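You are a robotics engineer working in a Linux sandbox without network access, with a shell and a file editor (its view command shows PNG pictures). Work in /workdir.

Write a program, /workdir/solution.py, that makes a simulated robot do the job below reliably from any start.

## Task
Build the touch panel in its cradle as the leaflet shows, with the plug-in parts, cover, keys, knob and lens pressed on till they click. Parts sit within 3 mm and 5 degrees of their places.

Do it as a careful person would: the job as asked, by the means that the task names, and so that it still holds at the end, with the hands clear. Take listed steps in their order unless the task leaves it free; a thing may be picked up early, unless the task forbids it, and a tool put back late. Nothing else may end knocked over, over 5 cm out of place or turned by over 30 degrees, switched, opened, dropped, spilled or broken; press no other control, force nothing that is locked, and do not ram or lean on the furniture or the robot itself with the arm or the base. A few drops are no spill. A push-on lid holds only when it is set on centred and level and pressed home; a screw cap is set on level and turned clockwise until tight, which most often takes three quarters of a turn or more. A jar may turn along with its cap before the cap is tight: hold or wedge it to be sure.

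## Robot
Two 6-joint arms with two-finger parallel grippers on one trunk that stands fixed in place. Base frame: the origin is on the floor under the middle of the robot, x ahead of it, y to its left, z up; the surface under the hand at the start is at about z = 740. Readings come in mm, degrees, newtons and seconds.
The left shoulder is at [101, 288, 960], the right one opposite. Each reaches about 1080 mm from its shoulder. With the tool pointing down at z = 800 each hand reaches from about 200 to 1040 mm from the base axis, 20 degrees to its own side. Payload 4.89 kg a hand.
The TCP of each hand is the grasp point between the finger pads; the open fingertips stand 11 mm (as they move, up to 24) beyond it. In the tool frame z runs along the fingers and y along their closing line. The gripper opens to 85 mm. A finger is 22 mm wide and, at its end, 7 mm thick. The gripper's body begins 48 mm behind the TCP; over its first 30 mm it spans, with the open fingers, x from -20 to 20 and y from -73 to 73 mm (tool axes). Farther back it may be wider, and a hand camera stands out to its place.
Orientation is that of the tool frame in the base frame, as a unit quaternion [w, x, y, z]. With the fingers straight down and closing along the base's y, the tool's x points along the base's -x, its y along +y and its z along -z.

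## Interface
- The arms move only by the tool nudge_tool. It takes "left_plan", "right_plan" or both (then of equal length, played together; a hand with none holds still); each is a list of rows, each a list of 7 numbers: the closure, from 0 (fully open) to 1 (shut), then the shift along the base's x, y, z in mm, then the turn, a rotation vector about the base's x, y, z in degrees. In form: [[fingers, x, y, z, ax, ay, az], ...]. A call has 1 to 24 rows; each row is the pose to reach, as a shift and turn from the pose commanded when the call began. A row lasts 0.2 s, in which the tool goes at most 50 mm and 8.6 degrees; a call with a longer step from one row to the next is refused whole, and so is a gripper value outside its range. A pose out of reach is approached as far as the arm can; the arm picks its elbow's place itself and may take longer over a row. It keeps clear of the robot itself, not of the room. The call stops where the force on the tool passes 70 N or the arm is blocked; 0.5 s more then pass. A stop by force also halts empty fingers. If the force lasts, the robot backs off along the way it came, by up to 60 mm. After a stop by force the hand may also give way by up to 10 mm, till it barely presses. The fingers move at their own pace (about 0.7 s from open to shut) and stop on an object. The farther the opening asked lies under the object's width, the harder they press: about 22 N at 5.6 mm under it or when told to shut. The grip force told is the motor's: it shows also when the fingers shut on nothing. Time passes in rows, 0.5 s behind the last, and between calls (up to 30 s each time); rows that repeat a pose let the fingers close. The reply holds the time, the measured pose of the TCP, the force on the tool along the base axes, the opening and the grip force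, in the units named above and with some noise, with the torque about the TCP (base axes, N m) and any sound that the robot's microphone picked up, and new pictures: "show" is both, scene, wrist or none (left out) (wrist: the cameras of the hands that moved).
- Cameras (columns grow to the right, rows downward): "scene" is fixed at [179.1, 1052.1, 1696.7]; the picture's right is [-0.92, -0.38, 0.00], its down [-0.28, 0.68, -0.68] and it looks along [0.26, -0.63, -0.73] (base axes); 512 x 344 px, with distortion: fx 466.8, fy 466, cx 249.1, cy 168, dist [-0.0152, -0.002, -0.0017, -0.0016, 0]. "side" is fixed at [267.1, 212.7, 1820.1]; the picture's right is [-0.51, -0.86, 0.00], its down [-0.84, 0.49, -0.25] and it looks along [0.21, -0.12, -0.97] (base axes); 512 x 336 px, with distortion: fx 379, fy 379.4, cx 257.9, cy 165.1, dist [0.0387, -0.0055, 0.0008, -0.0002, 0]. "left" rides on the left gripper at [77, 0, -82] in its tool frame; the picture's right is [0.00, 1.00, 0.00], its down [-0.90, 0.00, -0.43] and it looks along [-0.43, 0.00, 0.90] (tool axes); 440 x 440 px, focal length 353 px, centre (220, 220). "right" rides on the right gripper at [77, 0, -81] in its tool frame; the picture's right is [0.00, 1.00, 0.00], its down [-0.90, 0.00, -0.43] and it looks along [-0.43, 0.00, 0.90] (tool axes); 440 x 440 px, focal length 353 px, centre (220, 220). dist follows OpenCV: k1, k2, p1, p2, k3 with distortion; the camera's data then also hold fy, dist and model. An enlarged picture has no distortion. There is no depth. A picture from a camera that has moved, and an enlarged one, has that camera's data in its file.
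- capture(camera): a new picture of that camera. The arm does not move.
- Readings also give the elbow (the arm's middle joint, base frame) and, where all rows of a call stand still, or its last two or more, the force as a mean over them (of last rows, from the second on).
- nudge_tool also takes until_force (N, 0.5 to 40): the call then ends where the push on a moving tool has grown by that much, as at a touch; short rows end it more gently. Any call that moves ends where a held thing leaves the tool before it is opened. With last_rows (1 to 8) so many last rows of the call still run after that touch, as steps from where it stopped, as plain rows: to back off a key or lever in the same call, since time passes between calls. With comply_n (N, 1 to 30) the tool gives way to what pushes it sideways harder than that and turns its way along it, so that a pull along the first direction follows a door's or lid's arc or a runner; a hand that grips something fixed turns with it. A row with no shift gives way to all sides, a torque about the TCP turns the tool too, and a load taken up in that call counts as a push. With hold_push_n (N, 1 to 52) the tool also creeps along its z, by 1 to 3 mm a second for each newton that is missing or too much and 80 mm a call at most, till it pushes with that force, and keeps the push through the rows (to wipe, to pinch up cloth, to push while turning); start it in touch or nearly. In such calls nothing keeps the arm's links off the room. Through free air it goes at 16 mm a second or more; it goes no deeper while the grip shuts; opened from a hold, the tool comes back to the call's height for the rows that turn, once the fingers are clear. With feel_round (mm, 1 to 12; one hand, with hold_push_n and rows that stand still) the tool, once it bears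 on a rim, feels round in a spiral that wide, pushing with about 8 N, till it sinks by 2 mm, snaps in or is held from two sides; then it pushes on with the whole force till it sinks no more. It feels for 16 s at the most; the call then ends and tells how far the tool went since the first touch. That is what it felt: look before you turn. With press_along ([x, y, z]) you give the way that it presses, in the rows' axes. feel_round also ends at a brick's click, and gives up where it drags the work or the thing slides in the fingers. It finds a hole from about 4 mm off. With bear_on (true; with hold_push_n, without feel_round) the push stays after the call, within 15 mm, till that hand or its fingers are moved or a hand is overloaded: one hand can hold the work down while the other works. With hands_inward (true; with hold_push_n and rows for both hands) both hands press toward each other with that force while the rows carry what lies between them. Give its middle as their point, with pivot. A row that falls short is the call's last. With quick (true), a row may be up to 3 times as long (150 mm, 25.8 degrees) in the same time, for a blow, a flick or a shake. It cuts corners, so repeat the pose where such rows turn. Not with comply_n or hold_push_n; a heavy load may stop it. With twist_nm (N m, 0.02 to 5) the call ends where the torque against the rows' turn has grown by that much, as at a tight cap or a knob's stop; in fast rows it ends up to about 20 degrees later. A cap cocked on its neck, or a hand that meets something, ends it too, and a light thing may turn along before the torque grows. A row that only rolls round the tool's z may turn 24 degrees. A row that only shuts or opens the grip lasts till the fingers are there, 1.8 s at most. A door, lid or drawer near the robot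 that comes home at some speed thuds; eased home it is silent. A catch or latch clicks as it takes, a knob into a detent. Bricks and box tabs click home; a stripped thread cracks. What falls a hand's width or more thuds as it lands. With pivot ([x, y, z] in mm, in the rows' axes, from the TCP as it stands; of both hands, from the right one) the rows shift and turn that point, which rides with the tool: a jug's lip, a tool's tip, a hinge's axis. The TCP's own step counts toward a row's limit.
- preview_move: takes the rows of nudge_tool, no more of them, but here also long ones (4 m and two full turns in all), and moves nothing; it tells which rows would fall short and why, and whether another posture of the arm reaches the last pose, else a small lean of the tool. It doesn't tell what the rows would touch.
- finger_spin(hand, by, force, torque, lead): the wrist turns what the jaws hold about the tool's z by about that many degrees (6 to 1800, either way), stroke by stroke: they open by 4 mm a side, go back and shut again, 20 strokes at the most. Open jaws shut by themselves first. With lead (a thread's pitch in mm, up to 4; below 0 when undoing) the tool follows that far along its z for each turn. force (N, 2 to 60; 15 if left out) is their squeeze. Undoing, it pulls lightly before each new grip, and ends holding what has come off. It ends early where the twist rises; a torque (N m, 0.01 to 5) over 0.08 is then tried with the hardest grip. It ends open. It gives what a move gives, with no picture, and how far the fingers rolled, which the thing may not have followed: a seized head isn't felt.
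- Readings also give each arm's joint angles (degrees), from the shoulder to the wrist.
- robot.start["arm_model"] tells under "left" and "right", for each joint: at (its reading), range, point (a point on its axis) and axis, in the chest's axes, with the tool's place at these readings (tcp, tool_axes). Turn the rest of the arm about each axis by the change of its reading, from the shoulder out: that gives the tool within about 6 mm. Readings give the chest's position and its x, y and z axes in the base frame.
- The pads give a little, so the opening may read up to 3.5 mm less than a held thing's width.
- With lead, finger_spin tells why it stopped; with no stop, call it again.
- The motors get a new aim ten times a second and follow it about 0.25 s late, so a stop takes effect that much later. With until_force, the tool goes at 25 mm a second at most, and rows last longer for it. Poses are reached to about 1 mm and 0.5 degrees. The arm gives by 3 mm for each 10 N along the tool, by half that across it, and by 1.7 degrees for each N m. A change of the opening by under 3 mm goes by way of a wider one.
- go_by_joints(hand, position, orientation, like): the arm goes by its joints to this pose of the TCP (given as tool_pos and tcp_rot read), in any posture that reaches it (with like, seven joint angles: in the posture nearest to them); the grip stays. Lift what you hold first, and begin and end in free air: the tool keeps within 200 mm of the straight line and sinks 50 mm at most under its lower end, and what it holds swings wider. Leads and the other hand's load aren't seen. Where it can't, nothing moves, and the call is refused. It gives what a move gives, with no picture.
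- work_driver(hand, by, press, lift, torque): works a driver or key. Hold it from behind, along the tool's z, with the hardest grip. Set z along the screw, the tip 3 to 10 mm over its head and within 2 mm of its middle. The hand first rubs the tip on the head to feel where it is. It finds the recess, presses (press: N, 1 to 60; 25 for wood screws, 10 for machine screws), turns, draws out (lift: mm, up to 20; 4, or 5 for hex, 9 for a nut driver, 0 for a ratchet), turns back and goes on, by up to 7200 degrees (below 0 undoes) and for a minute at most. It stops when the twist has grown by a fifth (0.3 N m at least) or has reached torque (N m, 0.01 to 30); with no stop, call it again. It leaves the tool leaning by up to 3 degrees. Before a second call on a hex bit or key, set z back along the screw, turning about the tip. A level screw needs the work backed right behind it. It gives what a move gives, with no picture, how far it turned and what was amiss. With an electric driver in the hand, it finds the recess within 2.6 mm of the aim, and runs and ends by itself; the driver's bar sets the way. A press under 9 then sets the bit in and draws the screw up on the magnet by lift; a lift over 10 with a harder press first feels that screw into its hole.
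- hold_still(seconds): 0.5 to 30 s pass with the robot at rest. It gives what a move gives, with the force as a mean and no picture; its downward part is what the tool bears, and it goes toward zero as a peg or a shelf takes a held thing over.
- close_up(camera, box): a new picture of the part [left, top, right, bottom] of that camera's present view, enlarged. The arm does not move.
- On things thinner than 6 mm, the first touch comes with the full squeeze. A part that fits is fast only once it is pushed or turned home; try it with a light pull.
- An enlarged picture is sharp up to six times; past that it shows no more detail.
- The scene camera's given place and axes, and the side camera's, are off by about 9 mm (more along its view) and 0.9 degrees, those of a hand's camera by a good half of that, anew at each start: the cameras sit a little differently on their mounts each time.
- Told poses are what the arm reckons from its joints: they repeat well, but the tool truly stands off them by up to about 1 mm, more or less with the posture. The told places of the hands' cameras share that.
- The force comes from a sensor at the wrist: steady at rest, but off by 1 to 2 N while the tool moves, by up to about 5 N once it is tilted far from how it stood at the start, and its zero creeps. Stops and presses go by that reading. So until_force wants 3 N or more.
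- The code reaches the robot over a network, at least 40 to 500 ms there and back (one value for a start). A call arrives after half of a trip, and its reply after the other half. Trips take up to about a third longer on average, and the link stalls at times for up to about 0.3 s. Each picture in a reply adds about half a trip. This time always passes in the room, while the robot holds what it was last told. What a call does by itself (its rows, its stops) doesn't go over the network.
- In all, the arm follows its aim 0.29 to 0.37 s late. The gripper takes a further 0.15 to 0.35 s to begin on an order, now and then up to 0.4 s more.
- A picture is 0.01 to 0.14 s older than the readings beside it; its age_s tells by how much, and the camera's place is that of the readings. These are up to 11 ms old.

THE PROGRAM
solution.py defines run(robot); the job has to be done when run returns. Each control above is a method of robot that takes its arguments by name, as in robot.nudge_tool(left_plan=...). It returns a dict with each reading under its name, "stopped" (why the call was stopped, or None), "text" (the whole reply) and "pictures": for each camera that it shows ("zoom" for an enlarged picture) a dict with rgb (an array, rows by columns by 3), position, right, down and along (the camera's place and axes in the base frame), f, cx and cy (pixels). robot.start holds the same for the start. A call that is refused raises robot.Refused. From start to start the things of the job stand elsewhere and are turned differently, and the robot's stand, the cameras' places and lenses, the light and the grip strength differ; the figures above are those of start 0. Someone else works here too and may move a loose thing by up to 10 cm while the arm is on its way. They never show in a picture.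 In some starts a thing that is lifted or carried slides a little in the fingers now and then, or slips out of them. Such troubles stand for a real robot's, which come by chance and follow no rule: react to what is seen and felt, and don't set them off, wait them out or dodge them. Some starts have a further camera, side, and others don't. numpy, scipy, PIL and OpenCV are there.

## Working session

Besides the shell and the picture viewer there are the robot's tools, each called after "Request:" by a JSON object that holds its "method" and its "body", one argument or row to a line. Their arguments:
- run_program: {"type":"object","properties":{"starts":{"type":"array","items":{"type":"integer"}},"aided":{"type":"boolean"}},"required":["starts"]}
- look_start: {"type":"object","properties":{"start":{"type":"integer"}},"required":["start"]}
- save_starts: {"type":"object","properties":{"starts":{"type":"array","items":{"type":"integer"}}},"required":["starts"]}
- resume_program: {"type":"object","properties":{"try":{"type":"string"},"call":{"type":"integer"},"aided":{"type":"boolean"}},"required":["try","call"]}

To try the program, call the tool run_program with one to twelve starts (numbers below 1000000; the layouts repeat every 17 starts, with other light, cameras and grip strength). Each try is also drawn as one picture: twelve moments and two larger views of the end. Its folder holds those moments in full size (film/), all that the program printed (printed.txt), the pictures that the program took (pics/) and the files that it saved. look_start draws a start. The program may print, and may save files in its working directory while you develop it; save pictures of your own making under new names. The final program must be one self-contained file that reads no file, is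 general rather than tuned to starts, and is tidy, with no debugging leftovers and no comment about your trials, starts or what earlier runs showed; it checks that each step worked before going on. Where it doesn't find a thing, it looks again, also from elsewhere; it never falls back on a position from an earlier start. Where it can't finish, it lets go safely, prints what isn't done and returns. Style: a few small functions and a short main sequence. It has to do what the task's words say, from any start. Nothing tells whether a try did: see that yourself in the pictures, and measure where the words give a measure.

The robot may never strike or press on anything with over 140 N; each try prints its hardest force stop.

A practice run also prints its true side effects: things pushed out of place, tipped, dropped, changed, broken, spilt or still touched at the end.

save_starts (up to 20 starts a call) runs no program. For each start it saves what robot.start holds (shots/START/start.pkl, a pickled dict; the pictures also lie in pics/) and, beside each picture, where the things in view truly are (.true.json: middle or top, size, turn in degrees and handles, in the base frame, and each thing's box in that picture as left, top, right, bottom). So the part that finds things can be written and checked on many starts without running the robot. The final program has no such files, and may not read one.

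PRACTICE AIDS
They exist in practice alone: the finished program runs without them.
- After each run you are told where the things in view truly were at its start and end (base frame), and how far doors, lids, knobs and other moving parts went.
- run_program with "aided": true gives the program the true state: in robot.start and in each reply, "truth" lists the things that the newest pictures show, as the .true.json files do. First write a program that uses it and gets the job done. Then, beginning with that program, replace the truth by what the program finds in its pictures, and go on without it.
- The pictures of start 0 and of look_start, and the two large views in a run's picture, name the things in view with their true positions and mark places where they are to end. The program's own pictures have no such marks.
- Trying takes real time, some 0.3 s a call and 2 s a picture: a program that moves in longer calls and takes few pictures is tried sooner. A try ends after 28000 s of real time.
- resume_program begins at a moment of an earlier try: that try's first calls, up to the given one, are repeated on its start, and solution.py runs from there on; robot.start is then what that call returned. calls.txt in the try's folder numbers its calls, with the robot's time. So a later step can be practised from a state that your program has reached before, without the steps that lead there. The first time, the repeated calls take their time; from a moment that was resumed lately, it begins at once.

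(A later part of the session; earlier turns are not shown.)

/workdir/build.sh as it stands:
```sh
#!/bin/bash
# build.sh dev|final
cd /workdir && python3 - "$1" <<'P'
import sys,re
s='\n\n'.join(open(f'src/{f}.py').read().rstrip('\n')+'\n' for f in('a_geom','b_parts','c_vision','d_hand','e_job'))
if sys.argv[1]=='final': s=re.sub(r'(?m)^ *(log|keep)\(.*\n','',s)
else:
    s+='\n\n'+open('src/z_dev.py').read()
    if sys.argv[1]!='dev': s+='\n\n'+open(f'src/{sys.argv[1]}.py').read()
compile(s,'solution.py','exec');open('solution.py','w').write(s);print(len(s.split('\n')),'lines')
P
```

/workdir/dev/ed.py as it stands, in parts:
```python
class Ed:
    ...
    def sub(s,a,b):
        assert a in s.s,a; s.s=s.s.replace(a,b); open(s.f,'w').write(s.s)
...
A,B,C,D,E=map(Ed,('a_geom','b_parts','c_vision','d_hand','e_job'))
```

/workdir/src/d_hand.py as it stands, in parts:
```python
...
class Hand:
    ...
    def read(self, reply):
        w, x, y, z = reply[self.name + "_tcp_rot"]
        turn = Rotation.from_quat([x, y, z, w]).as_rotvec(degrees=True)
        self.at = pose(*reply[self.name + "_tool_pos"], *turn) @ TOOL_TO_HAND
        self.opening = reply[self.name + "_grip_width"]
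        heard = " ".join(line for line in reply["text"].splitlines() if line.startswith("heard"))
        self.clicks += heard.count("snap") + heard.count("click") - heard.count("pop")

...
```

```bash
cd /workdir && cat src/d_hand.py && sed -n 1,300p src/e_job.py
```

```text
# ---------------------------------------------------------------- the arms
# A hand's frame is its tool's, turned so that z points up; its camera looks along x.

TOOL_TO_HAND = np.diag([-1.0, 1.0, -1.0, 1.0])
FULL_OPENING = 85.0
ARM_OFFSET = 133.0          # how far the wrist stands beside the plane of its arm
ARM_REACH = (285.0, 855.0)  # of the upright hand, from the arm's first axis
WRIST = pose(z=242)         # in the hand's frame


class Setback(Exception):
    """Something didn't work out; the step may be tried again."""


class DeadEnd(Exception):
    """Something didn't work out, and another try won't mend it."""


@dataclass
class Load:
    kind: Kind
    held: np.ndarray        # the part's pose in the hand
    width: float            # between the fingers

    def __post_init__(self):
        self.as_gripped = self.held

    def fills(self, opening):
        return max(0.7, self.width - 4.5) < opening < self.width + 3


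class Hand:
    def __init__(self, robot, name):
        self.robot, self.name, self.side = robot, name, 1 if name == "left" else -1
        start = robot.start
        first_axis = np.array(start["arm_model"][name]["point"][0]) @ np.array(start["chest axes"])
        self.base = (first_axis + start["chest position"])[:2]
        self.mount = np.eye(4)          # how the camera truly sits, from where it is told to be
        self.mat = self.cradle = None   # the bench's colour and the cradle's pose, as this hand finds them
        self.load, self.clicks = None, 0
        self.read(start)
        self.aim, self.closure = self.at, 0.0
        self.first_view = View(self, start["pictures"].get(name) or self.picture())

    def read(self, reply):
        w, x, y, z = reply[self.name + "_tcp_rot"]
        turn = Rotation.from_quat([x, y, z, w]).as_rotvec(degrees=True)
        self.at = pose(*reply[self.name + "_tool_pos"], *turn) @ TOOL_TO_HAND
        self.opening = reply[self.name + "_grip_width"]
        heard = " ".join(line for line in reply["text"].splitlines() if line.startswith("heard"))
        self.clicks += heard.count("snap") + heard.count("click") - heard.count("pop")

    def distance(self, T):
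        return norm(T[:2, 3] - self.base)

    def shortfall(self, T):
        return abs(self.distance(T) - np.clip(self.distance(T), *ARM_REACH))

    def heading(self, T):
        """The hand's yaw at T that leaves the wrist in the middle of its range."""
        dx, dy = (T @ WRIST)[:2, 3] - self.base
        beside = np.arcsin(min(1, ARM_OFFSET / np.hypot(dx, dy)))
        return np.degrees(np.arctan2(dy, dx) + self.side * beside)

    def twist(self, T):
        """How far the wrist is turned from the middle of its range."""
        return np.degrees(np.arctan2(*(pose(az=-self.heading(T)) @ T)[1, :2]))

    def may_lean(self, T):
        """Tells if camera, gripper and wrist stay off the bench with the fingertips on it like this."""
        outward = np.sin(np.arctan2((pose(az=-self.heading(T)) @ T)[0, 2], T[2, 2]))
        return T[2, 0] < 0.62 and abs(T[2, 1]) < 0.33 and T[2, 2] > max(0.52, 0.5 - 0.38 * outward)

    def route(self, A, goals, pace, turn_pace):
        """Poses along straight legs through the goals, turning the way the wrist can."""
        def numbers(T):
            yaw = self.heading(T) + self.twist(T)
            return np.r_[T[:3, 3], step_between(pose(), pose(az=-yaw) @ T)[3:], yaw]

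        poses = []
        for a, b in zip(map(numbers, (A, *goals)), map(numbers, goals)):
            count = int(max(norm((b - a)[:3]) / pace, norm((b - a)[3:]) / turn_pace)) + 1
            poses += [pose(*q[:3], az=q[6]) @ pose(0, 0, 0, *q[3:6]) for q in np.linspace(a, b, count + 1)[1:]]
        return poses

    def plan(self, poses):
        return {self.name + "_plan": [[self.closure, *step_between(self.aim, T).tolist()] for T in poses]}

    def can_go(self, *goals):
        try:
            reply = self.robot.preview_move(**self.plan(self.route(self.aim, goals, 500, 80)))
        except self.robot.Refused:
            return False
        return "fall short" not in reply["text"]

    def move(self, *goals, pace=45, opening=None, rest=0, **options):
        """Goes through the goals; returns why the robot stopped, or None."""
        if opening is not None:
            self.closure = float(np.clip(1 - opening / FULL_OPENING, 0, 1))
        poses, stopped = self.route(self.aim, goals, pace, 8) + [goals[-1]] * rest, None
        while poses and not stopped:
            rows, poses = poses[:21], poses[21:]
            reply = self.robot.nudge_tool(**self.plan(rows), **options)
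            self.read(reply)
            short = norm(step_between(self.at, rows[-1])) > 3.5
            stopped = reply["stopped"] or ("fell short" if short else None)
            self.aim = self.at if stopped else rows[-1]
            if self.load and not self.load.fills(self.opening):
                raise Setback("it slipped in the fingers")
        return stopped

    def go(self, *goals, **options):
        """A move through free air."""
        stopped = self.move(*goals, **options)
        if stopped and ("fell short" in stopped or "left the tool" in stopped):
            stopped = self.move(goals[-1], **options)
        if stopped:
            raise Setback(f"the {self.name} hand didn't get there ({stopped})")

    def settle(self, goal, within=0.4):
        """Corrects the aim until the hand truly stands at the goal."""
        for _ in range(4):
            error = step_between(self.at, goal)
            if max(norm(error[:2]), abs(error[2]) / 3, norm(error[3:])) < within:
                break
            self.go(stepped(self.aim, error), pace=5, rest=1)

    def set_opening(self, opening):
        if "left the tool" in (self.move(self.aim, opening=opening, rest=2) or ""):
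            self.move(self.aim, rest=2)

    def push_down(self, depth, force, pace=2.0):
        """Sinks by depth at most, till the push has grown by force; tells if it has."""
        start = self.aim
        stopped = self.move(raised(start, -depth), pace=pace, until_force=force)
        if stopped:
            self.aim = raised(start, self.at[2, 3] - start[2, 3])
        return bool(stopped)

    def picture(self):
        return self.robot.capture(camera=self.name)["pictures"][self.name]

    def look(self, T=None, radius=None):
        """A new view, enlarged on the ball of that radius round T if one is given."""
        if T is not None:
            whole = self.first_view
            as_then = whole.hand_at @ inv(self.at) @ T
            half = max(radius * whole.scale(as_then), whole.size[0] / 12)
            if half < 0.47 * whole.size.min():
                middle = whole.project(as_then[:3, 3]).clip(half, whole.size - half)
                box = np.r_[middle - half, middle - half].astype(int) + (0, 0, int(2 * half), int(2 * half))
                return View(self, self.robot.close_up(camera=self.name, box=box.tolist())["pictures"]["zoom"])
        return View(self, self.picture())

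    def view_from_above(self, T, height, radius=None, yaw=None, slant=12):
        """Takes the open hand to where its camera sees T from that height, and looks."""
        yaw = yaw_of(self.aim) if yaw is None else yaw
        ahead = 77 - height * np.tan(np.radians(slant))
        for nearer, turn in product((0, 50, 100), (0, 45, -45, 90, -90, 135, -135, 180)):
            x, y = T[:2, 3] + nearer * unit(self.base + (400, 0) - T[:2, 3])
            goal = pose(x, y, T[2, 3] + height - 82, az=yaw + turn) @ pose(ahead)
            if self.shortfall(goal) < 20 and self.can_go(goal):
                self.go(goal, opening=FULL_OPENING, rest=2)
                return self.look(T if radius else None, radius)
        raise Setback(f"the {self.name} hand can't look at {T[:2, 3].round()}")

    def views_round(self, T, height, radius, slant):
        return [self.view_from_above(T, height, radius, self.heading(T) + turn, slant) for turn in (-120, 0, 120)]
# ---------------------------------------------------------------- the bench

TRAVEL = 135.0              # height of an empty hand over the bench between places
CLOSE_FIT = (1.5, 1, 1, 0.7, 0.5, 0.3, 0.3)     # how far edges are sought in close views, round by round
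SURE = 2                    # the promise of a place where a part was last seen or left


def feel_cradle(hand, cradle):
    """The cradle's pose, with its height found by a touch of the fingertips."""
    place = min((cradle @ pose(*c * (50, 25)) for c in CORNERS), key=hand.distance)
    over = pose(*place[:2, 3], BENCH_Z + TRAVEL, az=yaw_of(hand.aim))
    hand.go(over, raised(over, 52 - TRAVEL), opening=20, rest=2)
    if not hand.push_down(32, 4, 1.5):
        raise Setback("the cradle wasn't felt")
    level = hand.at[2, 3] - tip_reach(hand.opening) - CRADLE.height
    hand.go(over)
    return pose(*cradle[:2, 3], level, az=yaw_of(cradle))


def calibrate(hand, cradle):
    """Finds how the hand's camera truly sits, and where the cradle is for this hand."""
    views = [hand.view_from_above(raised(cradle, 10), height, None, hand.heading(cradle) + turn, slant)
             for turn, height, slant in ((0, 330, 15), (0, 210, 28), (-70, 230, 10), (-140, 260, 25),
                                         (70, 280, 30), (140, 220, 15))]
    cradle = snap(CRADLE.shape, views[:1], cradle, (15, 15, 10, 0, 0, 3))
    seen = [snap(CRADLE.shape, [v], cradle, (18, 18, 6, 0, 0, 2)) for v in views]
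    seen = [fit(CRADLE.shape, [v], T, (5, 5, 5, 1, 1, 1)) for v, T in zip(views, seen)]
    good = [(v, T) for v, T in zip(views, seen) if support(CRADLE.shape, v, T) > 0.5]
    if len(good) < 4:
        raise Setback("the cradle doesn't show clearly")
    cradle = feel_cradle(hand, cradle)
    rough, before, x = cradle, hand.mount, np.zeros(12)
    for reach in (None, None, None, 2, 1.5, 1, 1, 0.7, 0.7):
        rows, misfits, weights = [], [], []
        for view, T in good:
            if reach:
                points, slopes, misfit, weight = edge_equations(CRADLE.shape, view, cradle, reach)
            else:
                corners = np.repeat(outline(CRADLE.size, 10), 3, 0)
                points, slopes, weight = apply(cradle, corners), np.tile(np.eye(3), (4, 1)), np.ones(12)
                misfit = ((apply(view.camera @ inv(view.told @ before) @ T, corners) - points) * slopes).sum(1)
            rows.append(np.c_[twist_rows(points, slopes, cradle), -twist_rows(points, slopes, view.camera)])
            misfits.append(misfit)
            weights.append(weight)
        x = improved(x, *map(np.concatenate, (rows, misfits, weights)),
                     (20, 20, 0, 0.03, 0.03, 3, 8, 8, 8, 1, 1, 1))
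        cradle, hand.mount = rough @ pose(*x[:6]), before @ pose(*x[6:])
    hand.cradle = cradle
    log('calib', hand.name, x.round(2), cradle[:3, 3].round(2), [round(support(CRADLE.shape, v, cradle), 2) for v in views])


class Bench:
    """Both hands and what they have seen."""

    def __init__(self, robot):
        self.hands = [Hand(robot, "left"), Hand(robot, "right")]
        self.hand = self.hands[0]           # the one at work
        self.views, self.surveys = [], 0
        self.leads = {}                     # for each kind, where to look for it
        self.built = {CRADLE: np.eye(4)}    # poses of the parts put in, from the cradle
        self.done = []                      # the steps
        self.misses = []                    # hand poses in which this step's part wasn't caught
        self.unable = None                  # the hand that found no grasp of it
        self.upset = set()                  # kinds of which a part may have fallen over
        self.vacant = None                  # where the part in hand lay on the bench

    def take(self, hand):
        """Gets the other hand out of this one's way."""
        for other in self.hands:
            if other is not hand:
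                self.park(other)
        self.hand = hand
        return hand

    def park(self, hand):
        parked = pose(*hand.base + (330, hand.side * 270), BENCH_Z + 320, az=hand.side * 30)
        if norm(step_between(hand.aim, parked)) > 10:
            hand.go(parked)

    def host(self, step):
        return self.hand.cradle @ self.built[step.host]

    def target(self, step):
        return self.host(step) @ step.seat

    @property
    def level(self):
        return self.hand.cradle[2, 3]

    def in_cradle(self, T):
        return (np.abs((inv(self.hand.cradle) @ T)[:2, 3]) < np.array(CRADLE.size) / 2 - 3).all()

    def loose(self, leads):
        return [s for s in leads if not self.in_cradle(s[1])]

    def seated(self, kind):
        return [self.target(step) for step in self.done if step.kind is kind]

    def survey(self):
        """Pictures the whole bench from above, each time from other places."""
        dx, dy = ((0, 0), (100, 130), (-50, -110))[self.surveys % 3]
        self.views, self.leads, self.surveys = [], {}, self.surveys + 1
        for hand, columns in zip(self.hands[::-1], ((-450, -170), (670, 390, 110))):
            self.take(hand)
            stops = [(590, y) for y in columns] + [(330, y) for y in columns[::-1]]
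            views = []
            for x, y in stops:
                hand.move(pose(x + dx, y + dy, BENCH_Z + 320), opening=FULL_OPENING, rest=1)
                views.append(hand.look())
            hand.mat = bench_colour(np.concatenate([v.colours_ahead() for v in views]), hand.mat)
            self.views += views

    def candidates(self, kind):
        if kind not in self.leads:
            self.leads[kind] = self.loose(likely_places(kind, self.views))
        return self.leads[kind]

    def expect(self, kind, T):
        self.candidates(kind).insert(0, (SURE, T))

    def forget(self, kind, T):
        self.leads[kind] = [s for s in self.candidates(kind) if apart(s[1], T) > 15]

    def missing_clicks(self, steps):
        return sum(step.kind.clicks for step in steps) - sum(hand.clicks for hand in self.hands)


def likely_places(kind, views):
    """Where the views show something like this kind of part, as (likeness, pose), the best first."""
    count = {SPACER: 7, RELAY: 3}.get(kind, 2)
    places = []
    for merit, T in sorted((s for v in views for s in sightings(kind, v, BENCH_Z, count)), key=lambda s: -s[0]):
        if merit > 0.2 and all(apart(T, U) > 15 for _, U in places):
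            places.append((merit, T))
    log('leads', kind.name, [(round(m, 2), T[:2, 3].round().tolist()) for m, T in places[:7]])
    return places


def find_cradle(bench):
    bench.survey()
    merit, cradle = next(iter(likely_places(CRADLE, bench.views)), (0, None))
    if merit < 0.3:
        raise Setback("the cradle isn't in sight")
    label = np.array([(x, -71, 10) for x in range(-18, 19)])
    cradle = max((cradle, cradle @ pose(az=180)), key=lambda T: sum(
        v.sample(v.colours["white"], apply(T, label)).sum() for v in bench.views))
    for hand in bench.hands:
        calibrate(bench.take(hand), cradle)
        cradle = hand.cradle
    return True


# ---------------------------------------------------------------- finding a part

def study(bench, kind, rough):
    """Looks from three sides at a part that may lie aslant; returns its likeness, its pose and the views."""
    if kind.small:
        rough = pose(*kind.middle(rough)[:3, 3])
        views = bench.hand.views_round(rough, 210, 50, 30)
        guesses = kind.lies(*lumps(kind, views, levelled(rough, bench.level), 25, bench.seated(kind)))
    else:
        views = bench.hand.views_round(levelled(rough), 270, kind.radius + 45, 20)
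        guesses = [raised(rough, 5) @ pose(ax=ax, ay=ay) for ax, ay in product((-10, 0, 10), (-7, 0, 7))]
    keep(what='study', kind=kind.name, rough=rough)
    merit, T = best_pose(kind, views, guesses)
    if tilt_of(T) < (8 if kind.small else 1.5):
        T = raised(levelled(kind.middle(T)), -kind.height / 2)
    on_bench = kind.resting(T, bench.level)
    log('study', kind.name, round(merit, 2), show(T), round(T[2, 3] - on_bench[2, 3], 1))
    return merit - 0.1 * kind.small, on_bench if T[2, 3] < on_bench[2, 3] + 2 else T, views


def inspect(bench, kind, rough):
    """Looks closely where a part should lie; returns its likeness, its pose and the views."""
    if bench.in_cradle(rough) or kind.small and kind in bench.upset:
        return study(bench, kind, rough)
    height, radius, slant = (220, 70, 12) if kind.small else (270, kind.radius + 45, 18)
    view = bench.hand.view_from_above(kind.middle(levelled(rough, bench.level)), height, radius, slant=slant)
    found = bench.loose(sightings(kind, view, bench.level))
    log('inspect', kind.name, [(round(m, 2), T[:2, 3].round(1).tolist()) for m, T in found])
    merit, T = max(found, key=lambda s: s[0] - apart(s[1], rough) / 400, default=(0, None))
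    if merit > 0.2 and (merit < 0.75 or kind in (DISPLAY, GLASS, *bench.upset)):
        merit, T, views = study(bench, kind, T)
        return merit, T, [view, *views]
    return merit, T, [view]


def search_round(bench, kind, place):
    """Leads to a part that was moved or fell near this place."""
    place = levelled(place, bench.level)
    views = bench.hand.views_round(place, 380, None, 25)
    leads = bench.loose(likely_places(kind, views))
    if kind.small and kind in bench.upset:
        leads += [(0.64, raised(T, -kind.height / 2)) for T in lumps(kind, views, place, 220, bench.seated(kind), 6)]
    log('search', [(round(m, 2), T[:3, 3].round().tolist()) for m, T in leads[-6:]])
    return leads


def find(bench, step):
    """A loose part for this step, seen from close by: its pose and the views of it."""
    kind, target = step.kind, bench.target(step)
    for least in (0.65, 0.58, 0.54):
        leads, tried = bench.candidates(kind), []
        while leads and len(tried) < 8:
            leads.sort(key=lambda s: 0.15 * all(h.shortfall(s[1]) + h.shortfall(target) for h in bench.hands) - s[0])
            promise, rough = leads.pop(0)
            if any(apart(rough, U) < 12 for U in tried):
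                continue
            tried.append(rough)
            bench.take(min(bench.hands, key=lambda h: (
                h.shortfall(rough) + 60 * (h is bench.unable), max(h.distance(rough), h.distance(target)))))
            merit, T, views = inspect(bench, kind, rough)
            if merit > least:
                bench.expect(kind, T)
                return T, views
            if promise > 0.65:
                leads += search_round(bench, kind, rough)
        bench.survey()
    raise DeadEnd("it isn't in sight")


# ---------------------------------------------------------------- choosing a grasp

@dataclass
class Grasp:
    cost: float
    at: np.ndarray          # the hand's pose on the part
    load: Load
    place: np.ndarray       # where it takes the part


def hand_on(T, grip, flip=0, lean=0):
    """The hand's pose when it holds a part at T by this grip."""
    x, y, tips, yaw, width = grip
    return T @ pose(x, y, tips + 3, az=yaw + flip) @ pose(ay=lean) @ pose(z=tip_reach(width) - 3)


def fallen(T):
    return tilt_of(T) > 20


def tip_level(H, opening):
    return apply(H, outline((22, opening + 14), -tip_reach(opening)))[:, 2].min()


def kept_above(H, opening, level):
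    return raised(H, max(0, level - tip_level(H, opening)))


def at_travel(T):
    return raised(T, BENCH_Z + TRAVEL - T[2, 3])


class Room:
    """The free room round a part: the points through which some view shows the bench or the part."""

    def __init__(self, bench, kind, T, views):
        self.cradle = bench.hand.cradle
        self.masks = [(v, np.float32(v.colours["bench"] | v.silhouette(kind.shape, T, 2)))
                      for v in views + bench.views]

    def taken(self, points):
        in_build = (np.abs(apply(inv(self.cradle), points)) < (95, 65, 85)).all(-1)
        return np.maximum(1 - np.max([v.sample(mask, points) for v, mask in self.masks], 0), 0.9 * in_build)

    def crowding(self, H, opening):
        """How much of the fingers, the camera and the wrist would stand in taken room."""
        rows = (((-11, -5, 0, 5, 11), 2, 0, 1), ((-11, -5, 0, 5, 11), 7, 0, 1), ((-8, 0, 8), 13, 6, 1),
                ((-15, 15), 4, 0, 0.3), ((-13, -5, 5, 13), 18, 6, 0.2), ((-17, 0, 17), 31, 38, 0.3),
                ((-100,), 10, 75, 0.7), ((-80, -100), 0, 100, 0.5), ((-38, 38), 10, 100, 0.5),
                ((-45, 45), 20, 165, 0.7), ((-55, 55), 30, 230, 1), ((-55, 55), 30, 300, 1))
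        probes = np.array([(x, side * (opening / 2 + y), z - tip_reach(opening), weight)
                           for side in (-1, 1) for xs, y, z, weight in rows for x in xs])
        points = apply(H, probes[:, :3])
        return (self.taken(points) * probes[:, 3] * (points[:, 2] < BENCH_Z + 150)).sum()


def holds(hand, kind, T):
    """The ways to take a part: a cost, the grip, the part's pose as its like, and the hand's on that."""
    for turn, (rank, grip), flip, lean in product(
            np.arange(0, 360, kind.symmetry), enumerate(kind.grips), (0,) if kind.small else (0, 180),
            range(-175, 180, 10) if fallen(T) else (0, 12, -12)):
        part, H = T @ pose(az=turn), hand_on(pose(), grip, flip, lean)
        if hand.may_lean(part @ H):
            yield 0.2 * rank + (8 * abs((part @ H)[2, 1]) if fallen(T) else abs(lean) / 5), grip, part, H


def strain(hand, H):
    """How awkward a pose of the hand is for its arm."""
    twist, beyond = abs(hand.twist(H)), hand.shortfall(H @ WRIST)
    return np.inf if twist > 168 or beyond > 25 else (twist / 150) ** 2 + beyond / 8 + 2 * (1 - H[2, 2]) ** 2


def grasps(bench, kind, T, room, places):
    """Each way to take a part to each of the places, with the fingertips clear at both ends."""
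    hand, ground = bench.hand, kind.shape.heights(T).min() if kind.small else bench.level
    for (cost, (*_, tips, _, width), part, H), place in product(holds(hand, kind, T), places):
        if not hand.may_lean(place @ H):
            continue
        there = kept_above(place @ H, width, bench.level + 1.5 if fallen(T) else place[2, 3] + tips)
```

```bash
cd /workdir && sed -n 301,624p src/e_job.py && cat src/z_dev.py
```

```text
        at = kept_above(part @ inv(place) @ there, width + 10, ground + 0.6)
        cost += strain(hand, at) + strain(hand, there) + abs(wrap(yaw_of(at) - yaw_of(there))) / 400
        if np.isfinite(cost):
            cost += room.crowding(at, width + 10)
            cost += sum(2 + (apart(at, M) < 5) for M in bench.misses
                        if apart(at, M) < 35 and abs(wrap(yaw_of(at) - yaw_of(M), 180)) < 20)
            if not bench.in_cradle(place):
                patch = apply(levelled(kind.middle(place), bench.level), kind.patch(6))
                cost += room.crowding(there, width + 10) + 40 * room.taken(patch).mean()
            yield Grasp(cost, at, Load(kind, inv(at) @ part, width), place)


def choose_grasp(bench, kind, T, views, places):
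    """The freest grasp that the arm can take to one of the places, or None."""
    options, refused = list(grasps(bench, kind, T, Room(bench, kind, T, views), places)), []
    while options and len(refused) < 30:
        options.sort(key=lambda g: g.cost + 0.3 * sum(g.at[:3, 2] @ H[:3, 2] > 0.995 for H in refused))
        grasp = options.pop(0)
        at, there = grasp.at, grasp.place @ inv(grasp.load.held)
        if bench.hand.can_go(at_travel(at), at, at_travel(at), at_travel(there), there):
            log('grasp', bench.hand.name, round(grasp.cost, 2), show(at), show(there), grasp.load.width, len(refused))
            return grasp
        refused.append(at)
    return None


def free_spots(bench, kind, near):
    """Some bare spots of the bench round a place, and the view of them."""
    view = bench.hand.view_from_above(near, 380, slant=22)
    rings = np.concatenate([outline(2 * r, 0) for r in np.geomspace(6, kind.radius + 70, 14)])
    spots = [pose(x, y) @ near for x, y in product(range(-150, 151, 10), repeat=2)]
    merit = view.sample(view.colours["bench"], np.array([apply(P, rings) for P in spots])).mean(1)
    merit -= [apart(P, near) / 3000 + bench.hand.shortfall(P) / 100 for P in spots]
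    chosen = []
    for index in np.argsort(-merit):
        if len(chosen) < 4 and all(apart(spots[index], P) > 45 for P in chosen):
            chosen.append(spots[index])
    return chosen, view


def grasp_to_bench(bench, kind, T, views):
    """A grasp that sets a fallen part more upright, or else takes it to where both hands reach."""
    between = pose(bench.hand.cradle[0, 3] - 100, 0, bench.level)
    as_it_lies = [pose(*-T[:3, 3]) @ T if fallen(T) else pose()]
    plans = [(between, as_it_lies)]
    if fallen(T):
        righted = [pose(ax=90) @ pose(az=a) for a in (0, 90, 180, 270)] if tilt_of(T) > 110 else [pose()]
        plans.insert(0, (pose(*T[:2, 3], bench.level), righted))
    found = []
    for near, attitudes in plans:
        spots, view = free_spots(bench, kind, near)
        places = [kind.resting(spot @ pose(az=yaw) @ A @ pose(z=-kind.height / 2), bench.level)
                  for spot, yaw, A in product(spots, range(0, 360, 30), attitudes)]
        found += filter(None, [choose_grasp(bench, kind, T, views + [view], places)])
        if found and found[-1].cost < 5:
            return found[-1]
    return found[0] if found else None


# ---------------------------------------------------------------- picking up and carrying

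def drag_clear(bench, kind, T):
    """Draws a part by its top onto a bare patch of the bench, where it lies flat and free."""
    hand, flat = bench.hand, levelled(kind.middle(T), bench.level)
    view = hand.view_from_above(flat, 380, slant=22)
    bare = np.maximum(view.colours["bench"], 0.85 * view.silhouette(kind.shape, T, 2))

    def merit(shift):
        way = [view.sample(bare > 0, apply(flat, kind.patch(4)) + k * shift).mean() for k in (0.25, 0.5, 0.75)]
        end = view.sample(bare, apply(flat, kind.patch(24)) + shift).mean()
        return sum(way) / 2 + end + T[:3, 2] @ unit(shift) / 4 - norm(shift) / 3000 - hand.shortfall(pose(*shift) @ flat) / 300

    spread = 0 if kind.small else 25
    top = levelled(flat, kind.shape.heights(T).max() + tip_reach(spread) + 8)
    top = min((top @ pose(az=a) for a in (90, -90)), key=lambda H: abs(hand.twist(H)))
    shifts = sorted(np.concatenate([outline(2 * d, 0) for d in (40, 60, 80, 100)]), key=merit, reverse=True)
    shift = next((s for s in shifts[:25] if hand.can_go(at_travel(top), top, pose(*s - 15 * UP) @ top)), None)
    if shift is None:
        raise Setback("it can't be drawn clear")
    log('DRAG', kind.name, shift.round(), round(merit(shift), 2))
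    hand.go(at_travel(top), raised(top, 20), opening=spread, rest=2)
    if hand.push_down(18, 4, 4) or hand.push_down(30, 4, 1.5):
        hand.move(pose(*shift) @ hand.aim, pace=4, hold_push_n=4)
        bench.misses = []
        bench.forget(kind, T)
        bench.expect(kind, pose(*shift) @ flat)
    hand.go(raised(hand.aim, 20), at_travel(hand.aim), pace=20)


def pick(bench, grasp):
    """Grips the part, if it still lies there, and looks how it sits in the fingers."""
    hand, at, load = bench.hand, grasp.at, grasp.load
    kind, T, hover = load.kind, at @ load.held, raised(at, 45)
    hand.go(at_travel(at), hover, opening=load.width + 10, rest=2)
    hand.settle(hover, 0.8)
    view = hand.look(kind.middle(T), kind.radius + 14)
    seen = fit(kind.shape, [view], T, (1, 1, 0.2, 0, 0, kind.angular), levelled(T))
    log('hover', step_between(T, seen).round(2), round(support(kind.shape, view, seen), 2), round(likeness(kind, view, seen), 2))
    if support(kind.shape, view, seen) < 0.4 or apart(T, seen) > 2.5:
        raise Setback("it doesn't lie there any more")
    bench.misses.append(at)
    to_bench = tip_level(at, load.width + 10) < bench.level + 1.6
    if hand.push_down(hand.at[2, 3] - at[2, 3] + 3.5 * to_bench, 4, 4):
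        log('touch', step_between(hand.at, at).round(1))
        hand.go(raised(hand.aim, 1.0))
        if hand.at[2, 3] - at[2, 3] > 3.5:
            raise Setback("something is in the way of the fingers")
    hand.set_opening(load.width - 12)
    log('gripped', hand.opening, load.width, step_between(hand.at, at).round(2))
    if not load.fills(hand.opening):
        bench.upset.add(kind)
        raise Setback("the fingers didn't close on it")
    bench.misses.pop()
    bench.forget(kind, T)
    x, _, z = (inv(hand.at) @ at)[:3, 3]
    view = hand.look(kind.middle(T), 30 if kind.small else 200)
    bench.vacant = fit(kind.shape, [view], hand.at @ pose(x, 0, z) @ load.held, (1, 1, 0, 0, 0, kind.angular / 2),
                       levelled(hand.at), reaches=CLOSE_FIT)
    hand.load = Load(kind, inv(hand.at) @ bench.vacant, hand.opening)
    log('ref', step_between(pose(x, 0, z) @ load.held, hand.load.held).round(2), round(support(kind.shape, view, bench.vacant), 2))


def see_held(hand):
    """Looks whether the part has slid down or swung in the fingers; returns the view."""
    kind, gripped = hand.load.kind, hand.at @ hand.load.as_gripped
    view = hand.look(kind.middle(gripped), 30 if kind.small else 200)
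    pinch = levelled(hand.at @ pose(z=5 - tip_reach(hand.opening)))
    spread = (0, 0.3, 2, 0, 0, 0) if kind.small else (0.5, 0.5, 3, 1, 5, 0.5)
    slid = snap(kind.shape, [view], raised(gripped, -3), (0, 0, 5, 0, 2 * spread[4], 0), pinch)
    stayed, slid = (fit(kind.shape, [view], T, spread, pinch, reaches=CLOSE_FIT) for T in (gripped, slid))
    log('held', [((step_between(hand.load.as_gripped, inv(hand.at) @ T)).round(1).tolist(), round(support(kind.shape, view, T), 2)) for T in (stayed, slid)])
    keep(what='held', kind=kind.name, held=hand.load.as_gripped)
    moved = support(kind.shape, view, slid) > support(kind.shape, view, stayed) + 0.06
    hand.load.held = inv(hand.at) @ (slid if moved else stayed)
    return view


def carry(bench, place):
    """Lifts the part just clear of all that stands on the bench, and takes it over the place."""
    hand, kind = bench.hand, bench.hand.load.kind
    clear = bench.level + (85 if COVER in bench.built else 70 if kind.small else 78)
    T = hand.at @ hand.load.held
    lift = kind.resting(T, clear)[2, 3] - T[2, 3]
    hand.go(raised(hand.aim, min(lift, 12)), pace=6)
    hand.go(raised(hand.aim, max(lift - 12, 0)), pace=20)
    see_held(hand)
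    hand.go(kind.resting(place, clear) @ inv(hand.load.held), pace=22, rest=1)
    see_held(hand)


def release(hand):
    """Opens the fingers a little and rises clear."""
    hand.load = None
    hand.set_opening(hand.opening + 7)
    hand.go(raised(hand.aim, 20), pace=8)
    hand.go(raised(hand.aim, max(0, BENCH_Z + TRAVEL - hand.aim[2, 3])))


def set_down(bench, place):
    hand, kind = bench.hand, bench.hand.load.kind
    carry(bench, place)
    goal = place @ inv(hand.load.held)
    if not hand.push_down(hand.at[2, 3] - goal[2, 3] - 6, 5, 5):
        hand.push_down(12, 4, 1)
    bench.expect(kind, place)
    release(hand)


# ---------------------------------------------------------------- putting in

def press_home(hand, step, goal):
    """Lowers the part onto its seat; tells if it clicked or, if it has no catch, went all the way."""
    clicks = hand.clicks
    if step.entry > 12:
        hand.push_down(step.entry, 5, 2.5)
    for force in (5, 8, 12, 18) if step.kind.clicks else (5, 8):
        touched = hand.push_down(hand.at[2, 3] - goal[2, 3] + 4 + force / 2, force, 1.0)
        gap = hand.at[2, 3] - goal[2, 3]
        log('down', force, step_between(goal, hand.at).round(2), hand.clicks - clicks)
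        if hand.clicks > clicks if step.kind.clicks else touched and gap < max(4, step.entry / 5):
            return True
        if force >= 8 and gap > 3.5:
            break
    return False


def put_in(bench, step, place):
    """Lines the part up with its seat in one picture and lowers it, again if it catches."""
    hand, host = bench.hand, bench.host(step)
    carry(bench, place)
    for nudge in ((0, 0), (0, 0), (1.2, 0), (-1.2, 0), (0, 1.2), (0, -1.2)):
        hand.go(raised(place @ inv(hand.load.held), step.entry + 9), pace=12, rest=2)
        view = see_held(hand)
        others = [(step.kind.shape, hand.at @ hand.load.held)]
        seen = fit(step.host.shape, [view], host, (0.7, 0.7, 0.1, 0, 0, 0.1), place, others, CLOSE_FIT)
        log('host', step_between(place, seen @ inv(host) @ place).round(2), round(support(step.host.shape, view, seen, others), 2), len(view.edges(step.host.shape, seen, others)[0]))
        goal = seen @ inv(host) @ place @ inv(hand.load.held) @ pose(*nudge)
        hand.settle(raised(goal, step.entry + 6))
        log('settled', step_between(goal, hand.at).round(2))
        if press_home(hand, step, goal):
            return release(hand)
    raise Setback("it doesn't go into its seat")


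def seen_in_place(bench, step):
    """Looks at the seat, from several sides if need be; tells if the part sits right."""
    hand, kind, target = bench.hand, step.kind, bench.target(step)
    turn = 2 * kind.angular
    for side in (0, 70, -140):
        view = hand.view_from_above(kind.middle(target), 200 if kind.small else 260, kind.radius + 12,
                                    yaw_of(hand.aim) + side, 20)
        T = fit(kind.shape, [view], target, (2, 2, 2, 1, 1, turn))
        off = step_between(target, T)
        log('CHECK', kind.name, off.round(2), round(support(kind.shape, view, T), 2), round(likeness(kind, view, T), 2))
        keep(what='check', kind=kind.name, target=target)
        if support(kind.shape, view, T) > 0.5 and norm(off[:2]) < 2 and abs(off[2]) < 3 and norm(off[3:]) < 2.5:
            bench.built[kind] = inv(hand.cradle) @ fit(kind.shape, [view], target, (2, 2, 0, 0, 0, turn))
            return True
    return False


def secure(bench, steps):
    """Presses the parts again, if one was heard to come loose, till it clicks back."""
    hand = bench.hand
    closed = steps[-1].host is COVER or steps[-1].kind is COVER
    exposed = [s for s in steps if s.kind.clicks and (s.host is not BOARD) == closed]
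    for lift, step in product((0, 4), sorted(exposed[::-1], key=lambda s: s.kind is not COVER)):
        if bench.missing_clicks(steps) <= 0:
            break
        log('SECURE', step.kind.name, lift)
        grip = step.kind.grips[0]
        at = min((hand_on(bench.target(step), grip, flip) for flip in (0, 180)), key=lambda H: abs(hand.twist(H)))
        hand.go(at_travel(at), raised(at, 16), opening=grip[4] + 8, rest=2)
        hand.settle(raised(at, 16))
        hand.push_down(14, 4, 3)
        hand.set_opening(grip[4] - 12)
        hand.go(raised(hand.aim, lift), pace=1)
        press_home(hand, step, raised(at, 2))
        release(hand)
    if bench.missing_clicks(steps) > 0:
        raise DeadEnd("something came loose and doesn't click back")
    return True


# ---------------------------------------------------------------- the job

def hemmed_in(bench, kind, T, grasp):
    """Tells if a part has to be drawn clear before the fingers can get a hold of it."""
    if bench.in_cradle(T):
        return False
    if kind in (DISPLAY, GLASS):
        return grasp.cost > 3.5 or tip_level(inv(grasp.load.held), grasp.load.width) > kind.height - 3.6
    return kind.small and grasp.cost > 5 and len(bench.misses) % 3 == 2


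def build(bench, step):
    """Finds a part and puts it in, or else makes it easier to take; tells if it is in."""
    kind = step.kind
    T, views = find(bench, step)
    spins = range(0, 360, max(int(kind.symmetry), 180 if step.host is COVER else 90))
    seats = [bench.target(step) @ pose(az=a) for a in spins if not fallen(T)]
    direct = choose_grasp(bench, kind, T, views, seats)
    grasp = direct or grasp_to_bench(bench, kind, T, views)
    if grasp is None:
        bench.unable = bench.hand
        raise Setback("no grasp of it is in reach")
    if hemmed_in(bench, kind, T, grasp):
        drag_clear(bench, kind, T)
        return False
    pick(bench, grasp)
    if not direct:
        set_down(bench, grasp.place)
        return False
    put_in(bench, step, grasp.place)
    if not seen_in_place(bench, step) and not kind.clicks:
        bench.expect(kind, grasp.place)
        raise Setback("it doesn't sit right")
    return True


def let_go(bench):
    """Puts back what the hand still holds, or notes where it fell, and leaves the hand open and clear."""
    hand = bench.hand
    try:
        if hand.load:
            hand.go(hand.aim, rest=3)
            set_down(bench, bench.vacant)
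    except Setback:
        if hand.load:
            log('LOST', hand.load.kind.name, show(hand.at @ hand.load.held), hand.opening)
            bench.upset.add(hand.load.kind)
            T = hand.load.kind.middle(hand.at @ hand.load.held)
            bench.expect(hand.load.kind, levelled(T, bench.level + 30 * bench.in_cradle(T)))
    release(hand)


def persist(bench, action, *arguments):
    """Repeats an action till it tells that it is done; tells if it was in the end."""
    for _ in range(10):
        try:
            if action(bench, *arguments):
                return True
        except DeadEnd:
            break
        except (Setback, bench.hand.robot.Refused) as setback:
            log('SETBACK', setback)
            let_go(bench)
    return False


def run(robot):
    bench = Bench(robot)
    if persist(bench, find_cradle):
        for step in STEPS:
            log('=====', step.kind.name)
            bench.misses, bench.unable = [], None
            if not (persist(bench, build, step) and persist(bench, secure, bench.done + [step])):
                break
            bench.done.append(step)
    for hand in bench.hands:
        bench.park(hand)
    left = [step.kind.name for step in STEPS if step not in bench.done]
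    log('RESULT', len(left), left[:1], bench.missing_clicks(bench.done))
    print("Not done: " + ", ".join(left) if left else "The touch panel is built.")
import time as _time, traceback as _tb, pickle as _pk
np.set_printoptions(suppress=True, linewidth=200, legacy='1.25')
_S = dict(n=0, t=0.0, views={})
_E = []
def log(*a):
    print(f"[{_S['n']} {_S['t']:.0f}s]", *a, flush=True)
    if a[0] in ('SETBACK', 'LOST', 'SECURE', 'RESULT', 'real'): _E.append(f"[{_S['n']}] " + ' '.join(map(str, a))[:90])
def show(T): return f"({T[0,3]:.1f} {T[1,3]:.1f} {T[2,3]:.1f} yaw {yaw_of(T):.1f} tilt {tilt_of(T):.1f})"
class _Spy:
    def __init__(s, robot): s._r = robot; s.start = robot.start; s.Refused = robot.Refused; s.f = open('calls_full.txt', 'w')
    def __getattr__(s, name):
        def call(**k):
            r = getattr(s._r, name)(**k); _S['n'] += 1; _S['t'] = r.get('t', _S['t'])
            h = 'left' if 'left_plan' in k else 'right'
            extra = [l for l in r['text'].split('\n') if not l.startswith(('left_', 'right_', 'chest', 't:', 'left joints', 'right joints', 'stops so far'))]
            last = np.round(k[h + '_plan'][-1], 2).tolist() if h + '_plan' in k else ''
            print(_S['n'], _S['t'], name, h if last else '', len(k.get(h + '_plan', [])), last, {a: b for a, b in k.items() if 'plan' not in a}, '->', *([r.get(h + x) for x in ('_tool_pos', '_force', '_grip_width', '_gripper_force')] if 't' in r else []), extra, file=s.f, flush=True)
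            for l in extra:
                if name == 'nudge_tool' and 'as much as was asked' not in l: log('   >>', l[:150])
            return r
        return call
_init = View.__init__
def _vinit(self, hand, picture):
    _init(self, hand, picture); self.n = _S['n']
    _S['views'][_S['n']] = dict(hand=hand.name, at=hand.at, opening=hand.opening, mount=hand.mount, mat=hand.mat, cradle=hand.cradle, position=picture['position'], f=picture['f'])
View.__init__ = _vinit
def keep(**k): _S['views'].setdefault('keep', []).append(dict(n=_S['n'], **k))
_run = run
def run(robot):
    t0 = _time.time()
    try: _run(_Spy(robot))
    except Exception: print(_tb.format_exc()); log('RESULT', 'CRASH', _tb.format_exc().split('\n')[-2])
    _pk.dump(_S['views'], open('meta.pkl', 'wb'))
    log('real', round(_time.time() - t0), 'cpu', round(_time.process_time()))
    print(' ' * 2100 + '\n'.join(_E[-12:]))
```

```bash
cd /workdir && cat dev/ed.py dev/ctx.sh dev/cf.sh && python3 - <<'P'
exec(open('dev/ed.py').read())
E.sub("""        if found and found[-1].cost < 5:
            return found[-1]
    return found[0] if found else None
""","""        if found and found[-1].cost < 4:
            break
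    return min(found, key=lambda g: g.cost, default=None)
""")
P
grep -n "min(found" src/e_job.py; ./build.sh dev
```

```text
class Ed:
    def __init__(s,f): s.f='/workdir/src/'+f+'.py'; s.s=open(s.f).read()
    def sub(s,a,b):
        assert a in s.s,a; s.s=s.s.replace(a,b); open(s.f,'w').write(s.s)
    def cut(s,a,b,new):
        i=s.s.index(a); j=s.s.index(b,i+1) if b else len(s.s); s.s=s.s[:i]+new+s.s[j:]; open(s.f,'w').write(s.s)
A,B,C,D,E=map(Ed,('a_geom','b_parts','c_vision','d_hand','e_job'))
#!/bin/bash
# ctx.sh RUN from to : printed lines and calls between call numbers
awk -v a=$2 -v b=$3 '{n=substr($1,2)+0; if(substr($1,1,1)=="[" && $2 ~ /s\]$/ && n>=a && n<=b) print}' /workdir/runs/$1/printed.txt | cut -c1-${4:-190}
#!/bin/bash
sed -n "$2,$3p" /workdir/runs/$1/calls_full.txt | sed 's/the force on the tool changed by as much as was asked.*/TOUCH/; s/nudge_tool //' | cut -c1-${4:-200}
357:    return min(found, key=lambda g: g.cost, default=None)
1465 lines
```

Request:
{"method": "run_program", "body": {
  "starts": [1,2,3,4,6,7,8,11,12,14,15,16]
}}

```text
start 1: the program ran to its end; ended at 1359 s after 730 calls; force stops 0; side effects: none; picture: runs/018_start1/film.png
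truly, at the start (base frame, mm): back shell middle [703.0, 249.0, 761.0], turned -113.0 degrees; circuit board middle [515.0, 222.0, 747.0], turned -83.0 degrees; spacer middle [590.0, -242.0, 751.0], turned -37.0 degrees; spacer middle [455.0, 12.0, 751.0], turned -98.0 degrees; spacer middle [722.0, 95.0, 751.0], turned -63.0 degrees; spacer middle [469.0, 71.0, 751.0], turned -177.0 degrees; display carrier middle [431.0, -438.0, 746.0], turned 87.0 degrees; display module middle [641.0, 405.0, 751.0], turned -5.0 degrees; cover glass middle [726.0, -398.0, 746.0], turned -5.0 degrees; relay middle [604.0, 125.0, 748.0], turned -6.0 degrees; relay middle [409.0, 184.0, 748.0], turned 122.0 degrees; terminal block middle [541.0, -254.0, 748.0], turned 174.0 degrees; buzzer middle [480.0, -320.0, 747.0], turned 96.0 degrees; front cover middle [689.0, -222.0, 768.0], turned -79.0 degrees; green key cap middle [415.0, 37.0, 748.0], turned -179.0 degrees; yellow key cap middle [500.0, -171.0, 748.0], turned 85.0 degrees
truly, at the end (base frame, mm): back shell middle [610.0, 0.0, 771.0], turned -90.0 degrees; circuit board middle [611.0, -1.0, 767.0], turned -90.0 degrees; spacer middle [653.0, -72.0, 773.0], turned -36.0 degrees; spacer middle [653.0, 72.0, 773.0], turned -98.0 degrees; spacer middle [569.0, 72.0, 773.0], turned -94.0 degrees; spacer middle [569.0, -72.0, 773.0], turned 138.0 degrees; display carrier middle [610.0, 0.0, 790.0], turned -90.0 degrees; display module middle [624.0, 13.0, 790.0], turned 90.0 degrees; cover glass middle [624.0, 12.0, 795.0], turned 90.0 degrees; relay middle [630.0, 43.0, 770.0], turned -90.0 degrees; relay middle [592.0, 43.0, 770.0], turned 90.0 degrees; terminal block middle [592.0, -47.0, 770.0], turned -90.0 degrees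; buzzer middle [630.0, -47.0, 769.0], turned -173.0 degrees; front cover middle [610.0, 0.0, 786.0], turned -90.0 degrees; green key cap middle [577.0, 54.0, 804.0], turned -180.0 degrees; yellow key cap middle [577.0, 24.0, 804.0], turned 90.0 degrees
 0.32 -0.12] 0
[723 1346s]    >> heard: snap
[723 1346s] down 8 [-0.33  0.26 -0.35  0.24  0.4  -0.12] 1
[729 1354s] CHECK knob [-0.3   0.24 -0.34  0.11 -0.09 -0.  ] 0.95 0.92
[730 1359s] RESULT 0 [] 0
The touch panel is built.
[730 1359s] real 1319 cpu 176
                                                                                                                                                                                                                                                                                                                                                                                                                                                                                                                                                                                                                                                                                                                                                                                                                                                                                                                                                                                                                                                                                                                                                                                                                                                                                                                                                                                                                                                                                                                                                                                                                                                                                                                                                                                                                                                                                                                                                                 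                                                                                                                                                                                                                   [196] SETBACK it slipped in the fingers
[197] LOST relay (571.0 81.1 809.7 yaw -81.7 tilt 0.3) 0.0
[730] RESULT 0 [] 0
[730] real 1319 cpu 176

start 2: the program ran to its end; ended at 1144 s after 709 calls; force stops 0; side effects: none; picture: runs/018_start2/film.png
truly, at the start (base frame, mm): back shell middle [759.0, 278.0, 761.0], turned 92.0 degrees; circuit board middle [585.0, 271.0, 747.0], turned 79.0 degrees; spacer middle [581.0, 406.0, 751.0], turned 9.0 degrees; spacer middle [674.0, 190.0, 751.0], turned 166.0 degrees; spacer middle [787.0, 22.0, 751.0], turned 98.0 degrees; spacer middle [572.0, 126.0, 751.0], turned -64.0 degrees; display carrier middle [582.0, -224.0, 746.0], turned -95.0 degrees; display module middle [727.0, 447.0, 751.0], turned -6.0 degrees; cover glass middle [689.0, -348.0, 749.0], turned -1.0 degrees; relay middle [734.0, -80.0, 748.0], turned 173.0 degrees; relay middle [620.0, -91.0, 748.0], turned 14.0 degrees; terminal block middle [774.0, -60.0, 748.0], turned 124.0 degrees; buzzer middle [543.0, -14.0, 747.0], turned -134.0 degrees; front cover middle [731.0, -209.0, 768.0], turned -97.0 degrees; green key cap middle [477.0, 8.0, 748.0], turned 130.0 degrees; yellow key cap middle [441.0, -245.0, 748.0], turned 119.0 degrees
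truly, at the end (base frame, mm): back shell middle [660.0, 50.0, 771.0], turned 90.0 degrees; circuit board middle [660.0, 49.0, 767.0], turned -90.0 degrees; spacer middle [703.0, 121.0, 773.0], turned -135.0 degrees; spacer middle [618.0, -23.0, 773.0], turned 98.0 degrees; display carrier middle [660.0, 49.0, 790.0], turned -90.0 degrees; display module middle [674.0, 61.0, 790.0], turned 90.0 degrees; cover glass middle [674.0, 61.0, 795.0], turned 90.0 degrees; relay middle [641.0, 93.0, 770.0], turned -90.0 degrees; relay middle [679.0, 93.0, 770.0], turned -90.0 degrees; terminal block middle [641.0, 3.0, 770.0], turned -90.0 degrees; buzzer middle [679.0, 3.0, 769.0], turned -164.0 degrees; front cover middle [660.0, 50.0, 786.0], turned -90.0 degrees; green key cap middle [628.0, 104.0, 804.0], turned 90.0 degrees; yellow key cap middle [628.0, 74.0, 804.0], turned 90.0 degrees; blue key cap middle [627.0, 44.0, 804.0], turned -90.0 degrees; red key cap middle [627.0, 14.0, 804.0], turned -90.0 degrees
.18 -0.17]
[701 1131s] down 5 [ 0.33  0.3   1.83 -0.07  0.06 -0.17] 0
[702 1133s]    >> heard: snap
[702 1133s] down 8 [ 0.23  0.7   0.73 -0.07 -0.1  -0.17] 1
[708 1138s] CHECK knob [ 0.1  -0.19 -0.54 -0.13 -0.31  0.  ] 0.93 0.93
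[709 1144s] RESULT 0 [] 0
The touch panel is built.
[709 1144s] real 1093 cpu 133
                                                                                                                                                                                                                                                                                                                                                                                                                                                                                                                                                                                                                                                                                                                                                                                                                                                                                                                                                                                                                                                                                                                                                                                                                                                                                                                                                                                                                                                                                                                                                                                                                                                                                                                                                                                                                                                                                                                                                                                                                                                                                                                                                                                    [319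] SETBACK it doesn't lie there any more
[709] RESULT 0 [] 0
[709] real 1093 cpu 133

start 3: the program ran to its end; ended at 3041 s after 2022 calls; force stops 0; side effects: none; picture: runs/018_start3/film.png
truly, at the start (base frame, mm): back shell middle [603.0, 231.0, 761.0], turned -102.0 degrees; circuit board middle [444.0, 253.0, 747.0], turned -87.0 degrees; spacer middle [637.0, 22.0, 751.0], turned -20.0 degrees; spacer middle [397.0, 24.0, 751.0], turned -1.0 degrees; spacer middle [372.0, 76.0, 751.0], turned 146.0 degrees; spacer middle [278.0, -239.0, 751.0], turned 146.0 degrees; display carrier middle [435.0, -236.0, 746.0], turned -95.0 degrees; display module middle [549.0, 433.0, 748.0], turned 0.0 degrees; cover glass middle [478.0, -437.0, 746.0], turned -12.0 degrees; relay middle [450.0, 447.0, 748.0], turned 51.0 degrees; relay middle [361.0, -44.0, 748.0], turned -118.0 degrees; terminal block middle [297.0, 66.0, 748.0], turned -120.0 degrees; buzzer middle [377.0, -126.0, 747.0], turned -135.0 degrees; front cover middle [578.0, -247.0, 768.0], turned 81.0 degrees; green key cap middle [687.0, -451.0, 748.0], turned 127.0 degrees; yellow key cap middle [330.0, -395.0, 748.0], turned -91.0 degrees
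truly, at the end (base frame, mm): back shell middle [510.0, 0.0, 771.0], turned -90.0 degrees; circuit board middle [510.0, 0.0, 767.0], turned -90.0 degrees; spacer middle [552.0, 71.0, 773.0], turned -20.0 degrees; spacer middle [469.0, 71.0, 773.0], turned -1.0 degrees; spacer middle [552.0, -73.0, 773.0], turned 115.0 degrees; spacer middle [469.0, -73.0, 773.0], turned -111.0 degrees; display carrier middle [510.0, -1.0, 790.0], turned -90.0 degrees; display module middle [524.0, 11.0, 790.0], turned 90.0 degrees; cover glass middle [478.0, -437.0, 746.0], turned -12.0 degrees; relay middle [529.0, 44.0, 770.0], turned -89.0 degrees; relay middle [491.0, 43.0, 770.0], turned -90.0 degrees; terminal block middle [492.0, -47.0, 770.0], turned -90.0 degrees; buzzer middle [530.0, -46.0, 769.0], turned -120.0 degrees; front cover middle [496.0, -208.0, 768.0], turned 75.0 degrees; green key cap middle [682.0, -457.0, 748.0], turned 113.0 degrees; yellow key cap middle [330.0, -395.0, 748.0], turned -91.0 degrees
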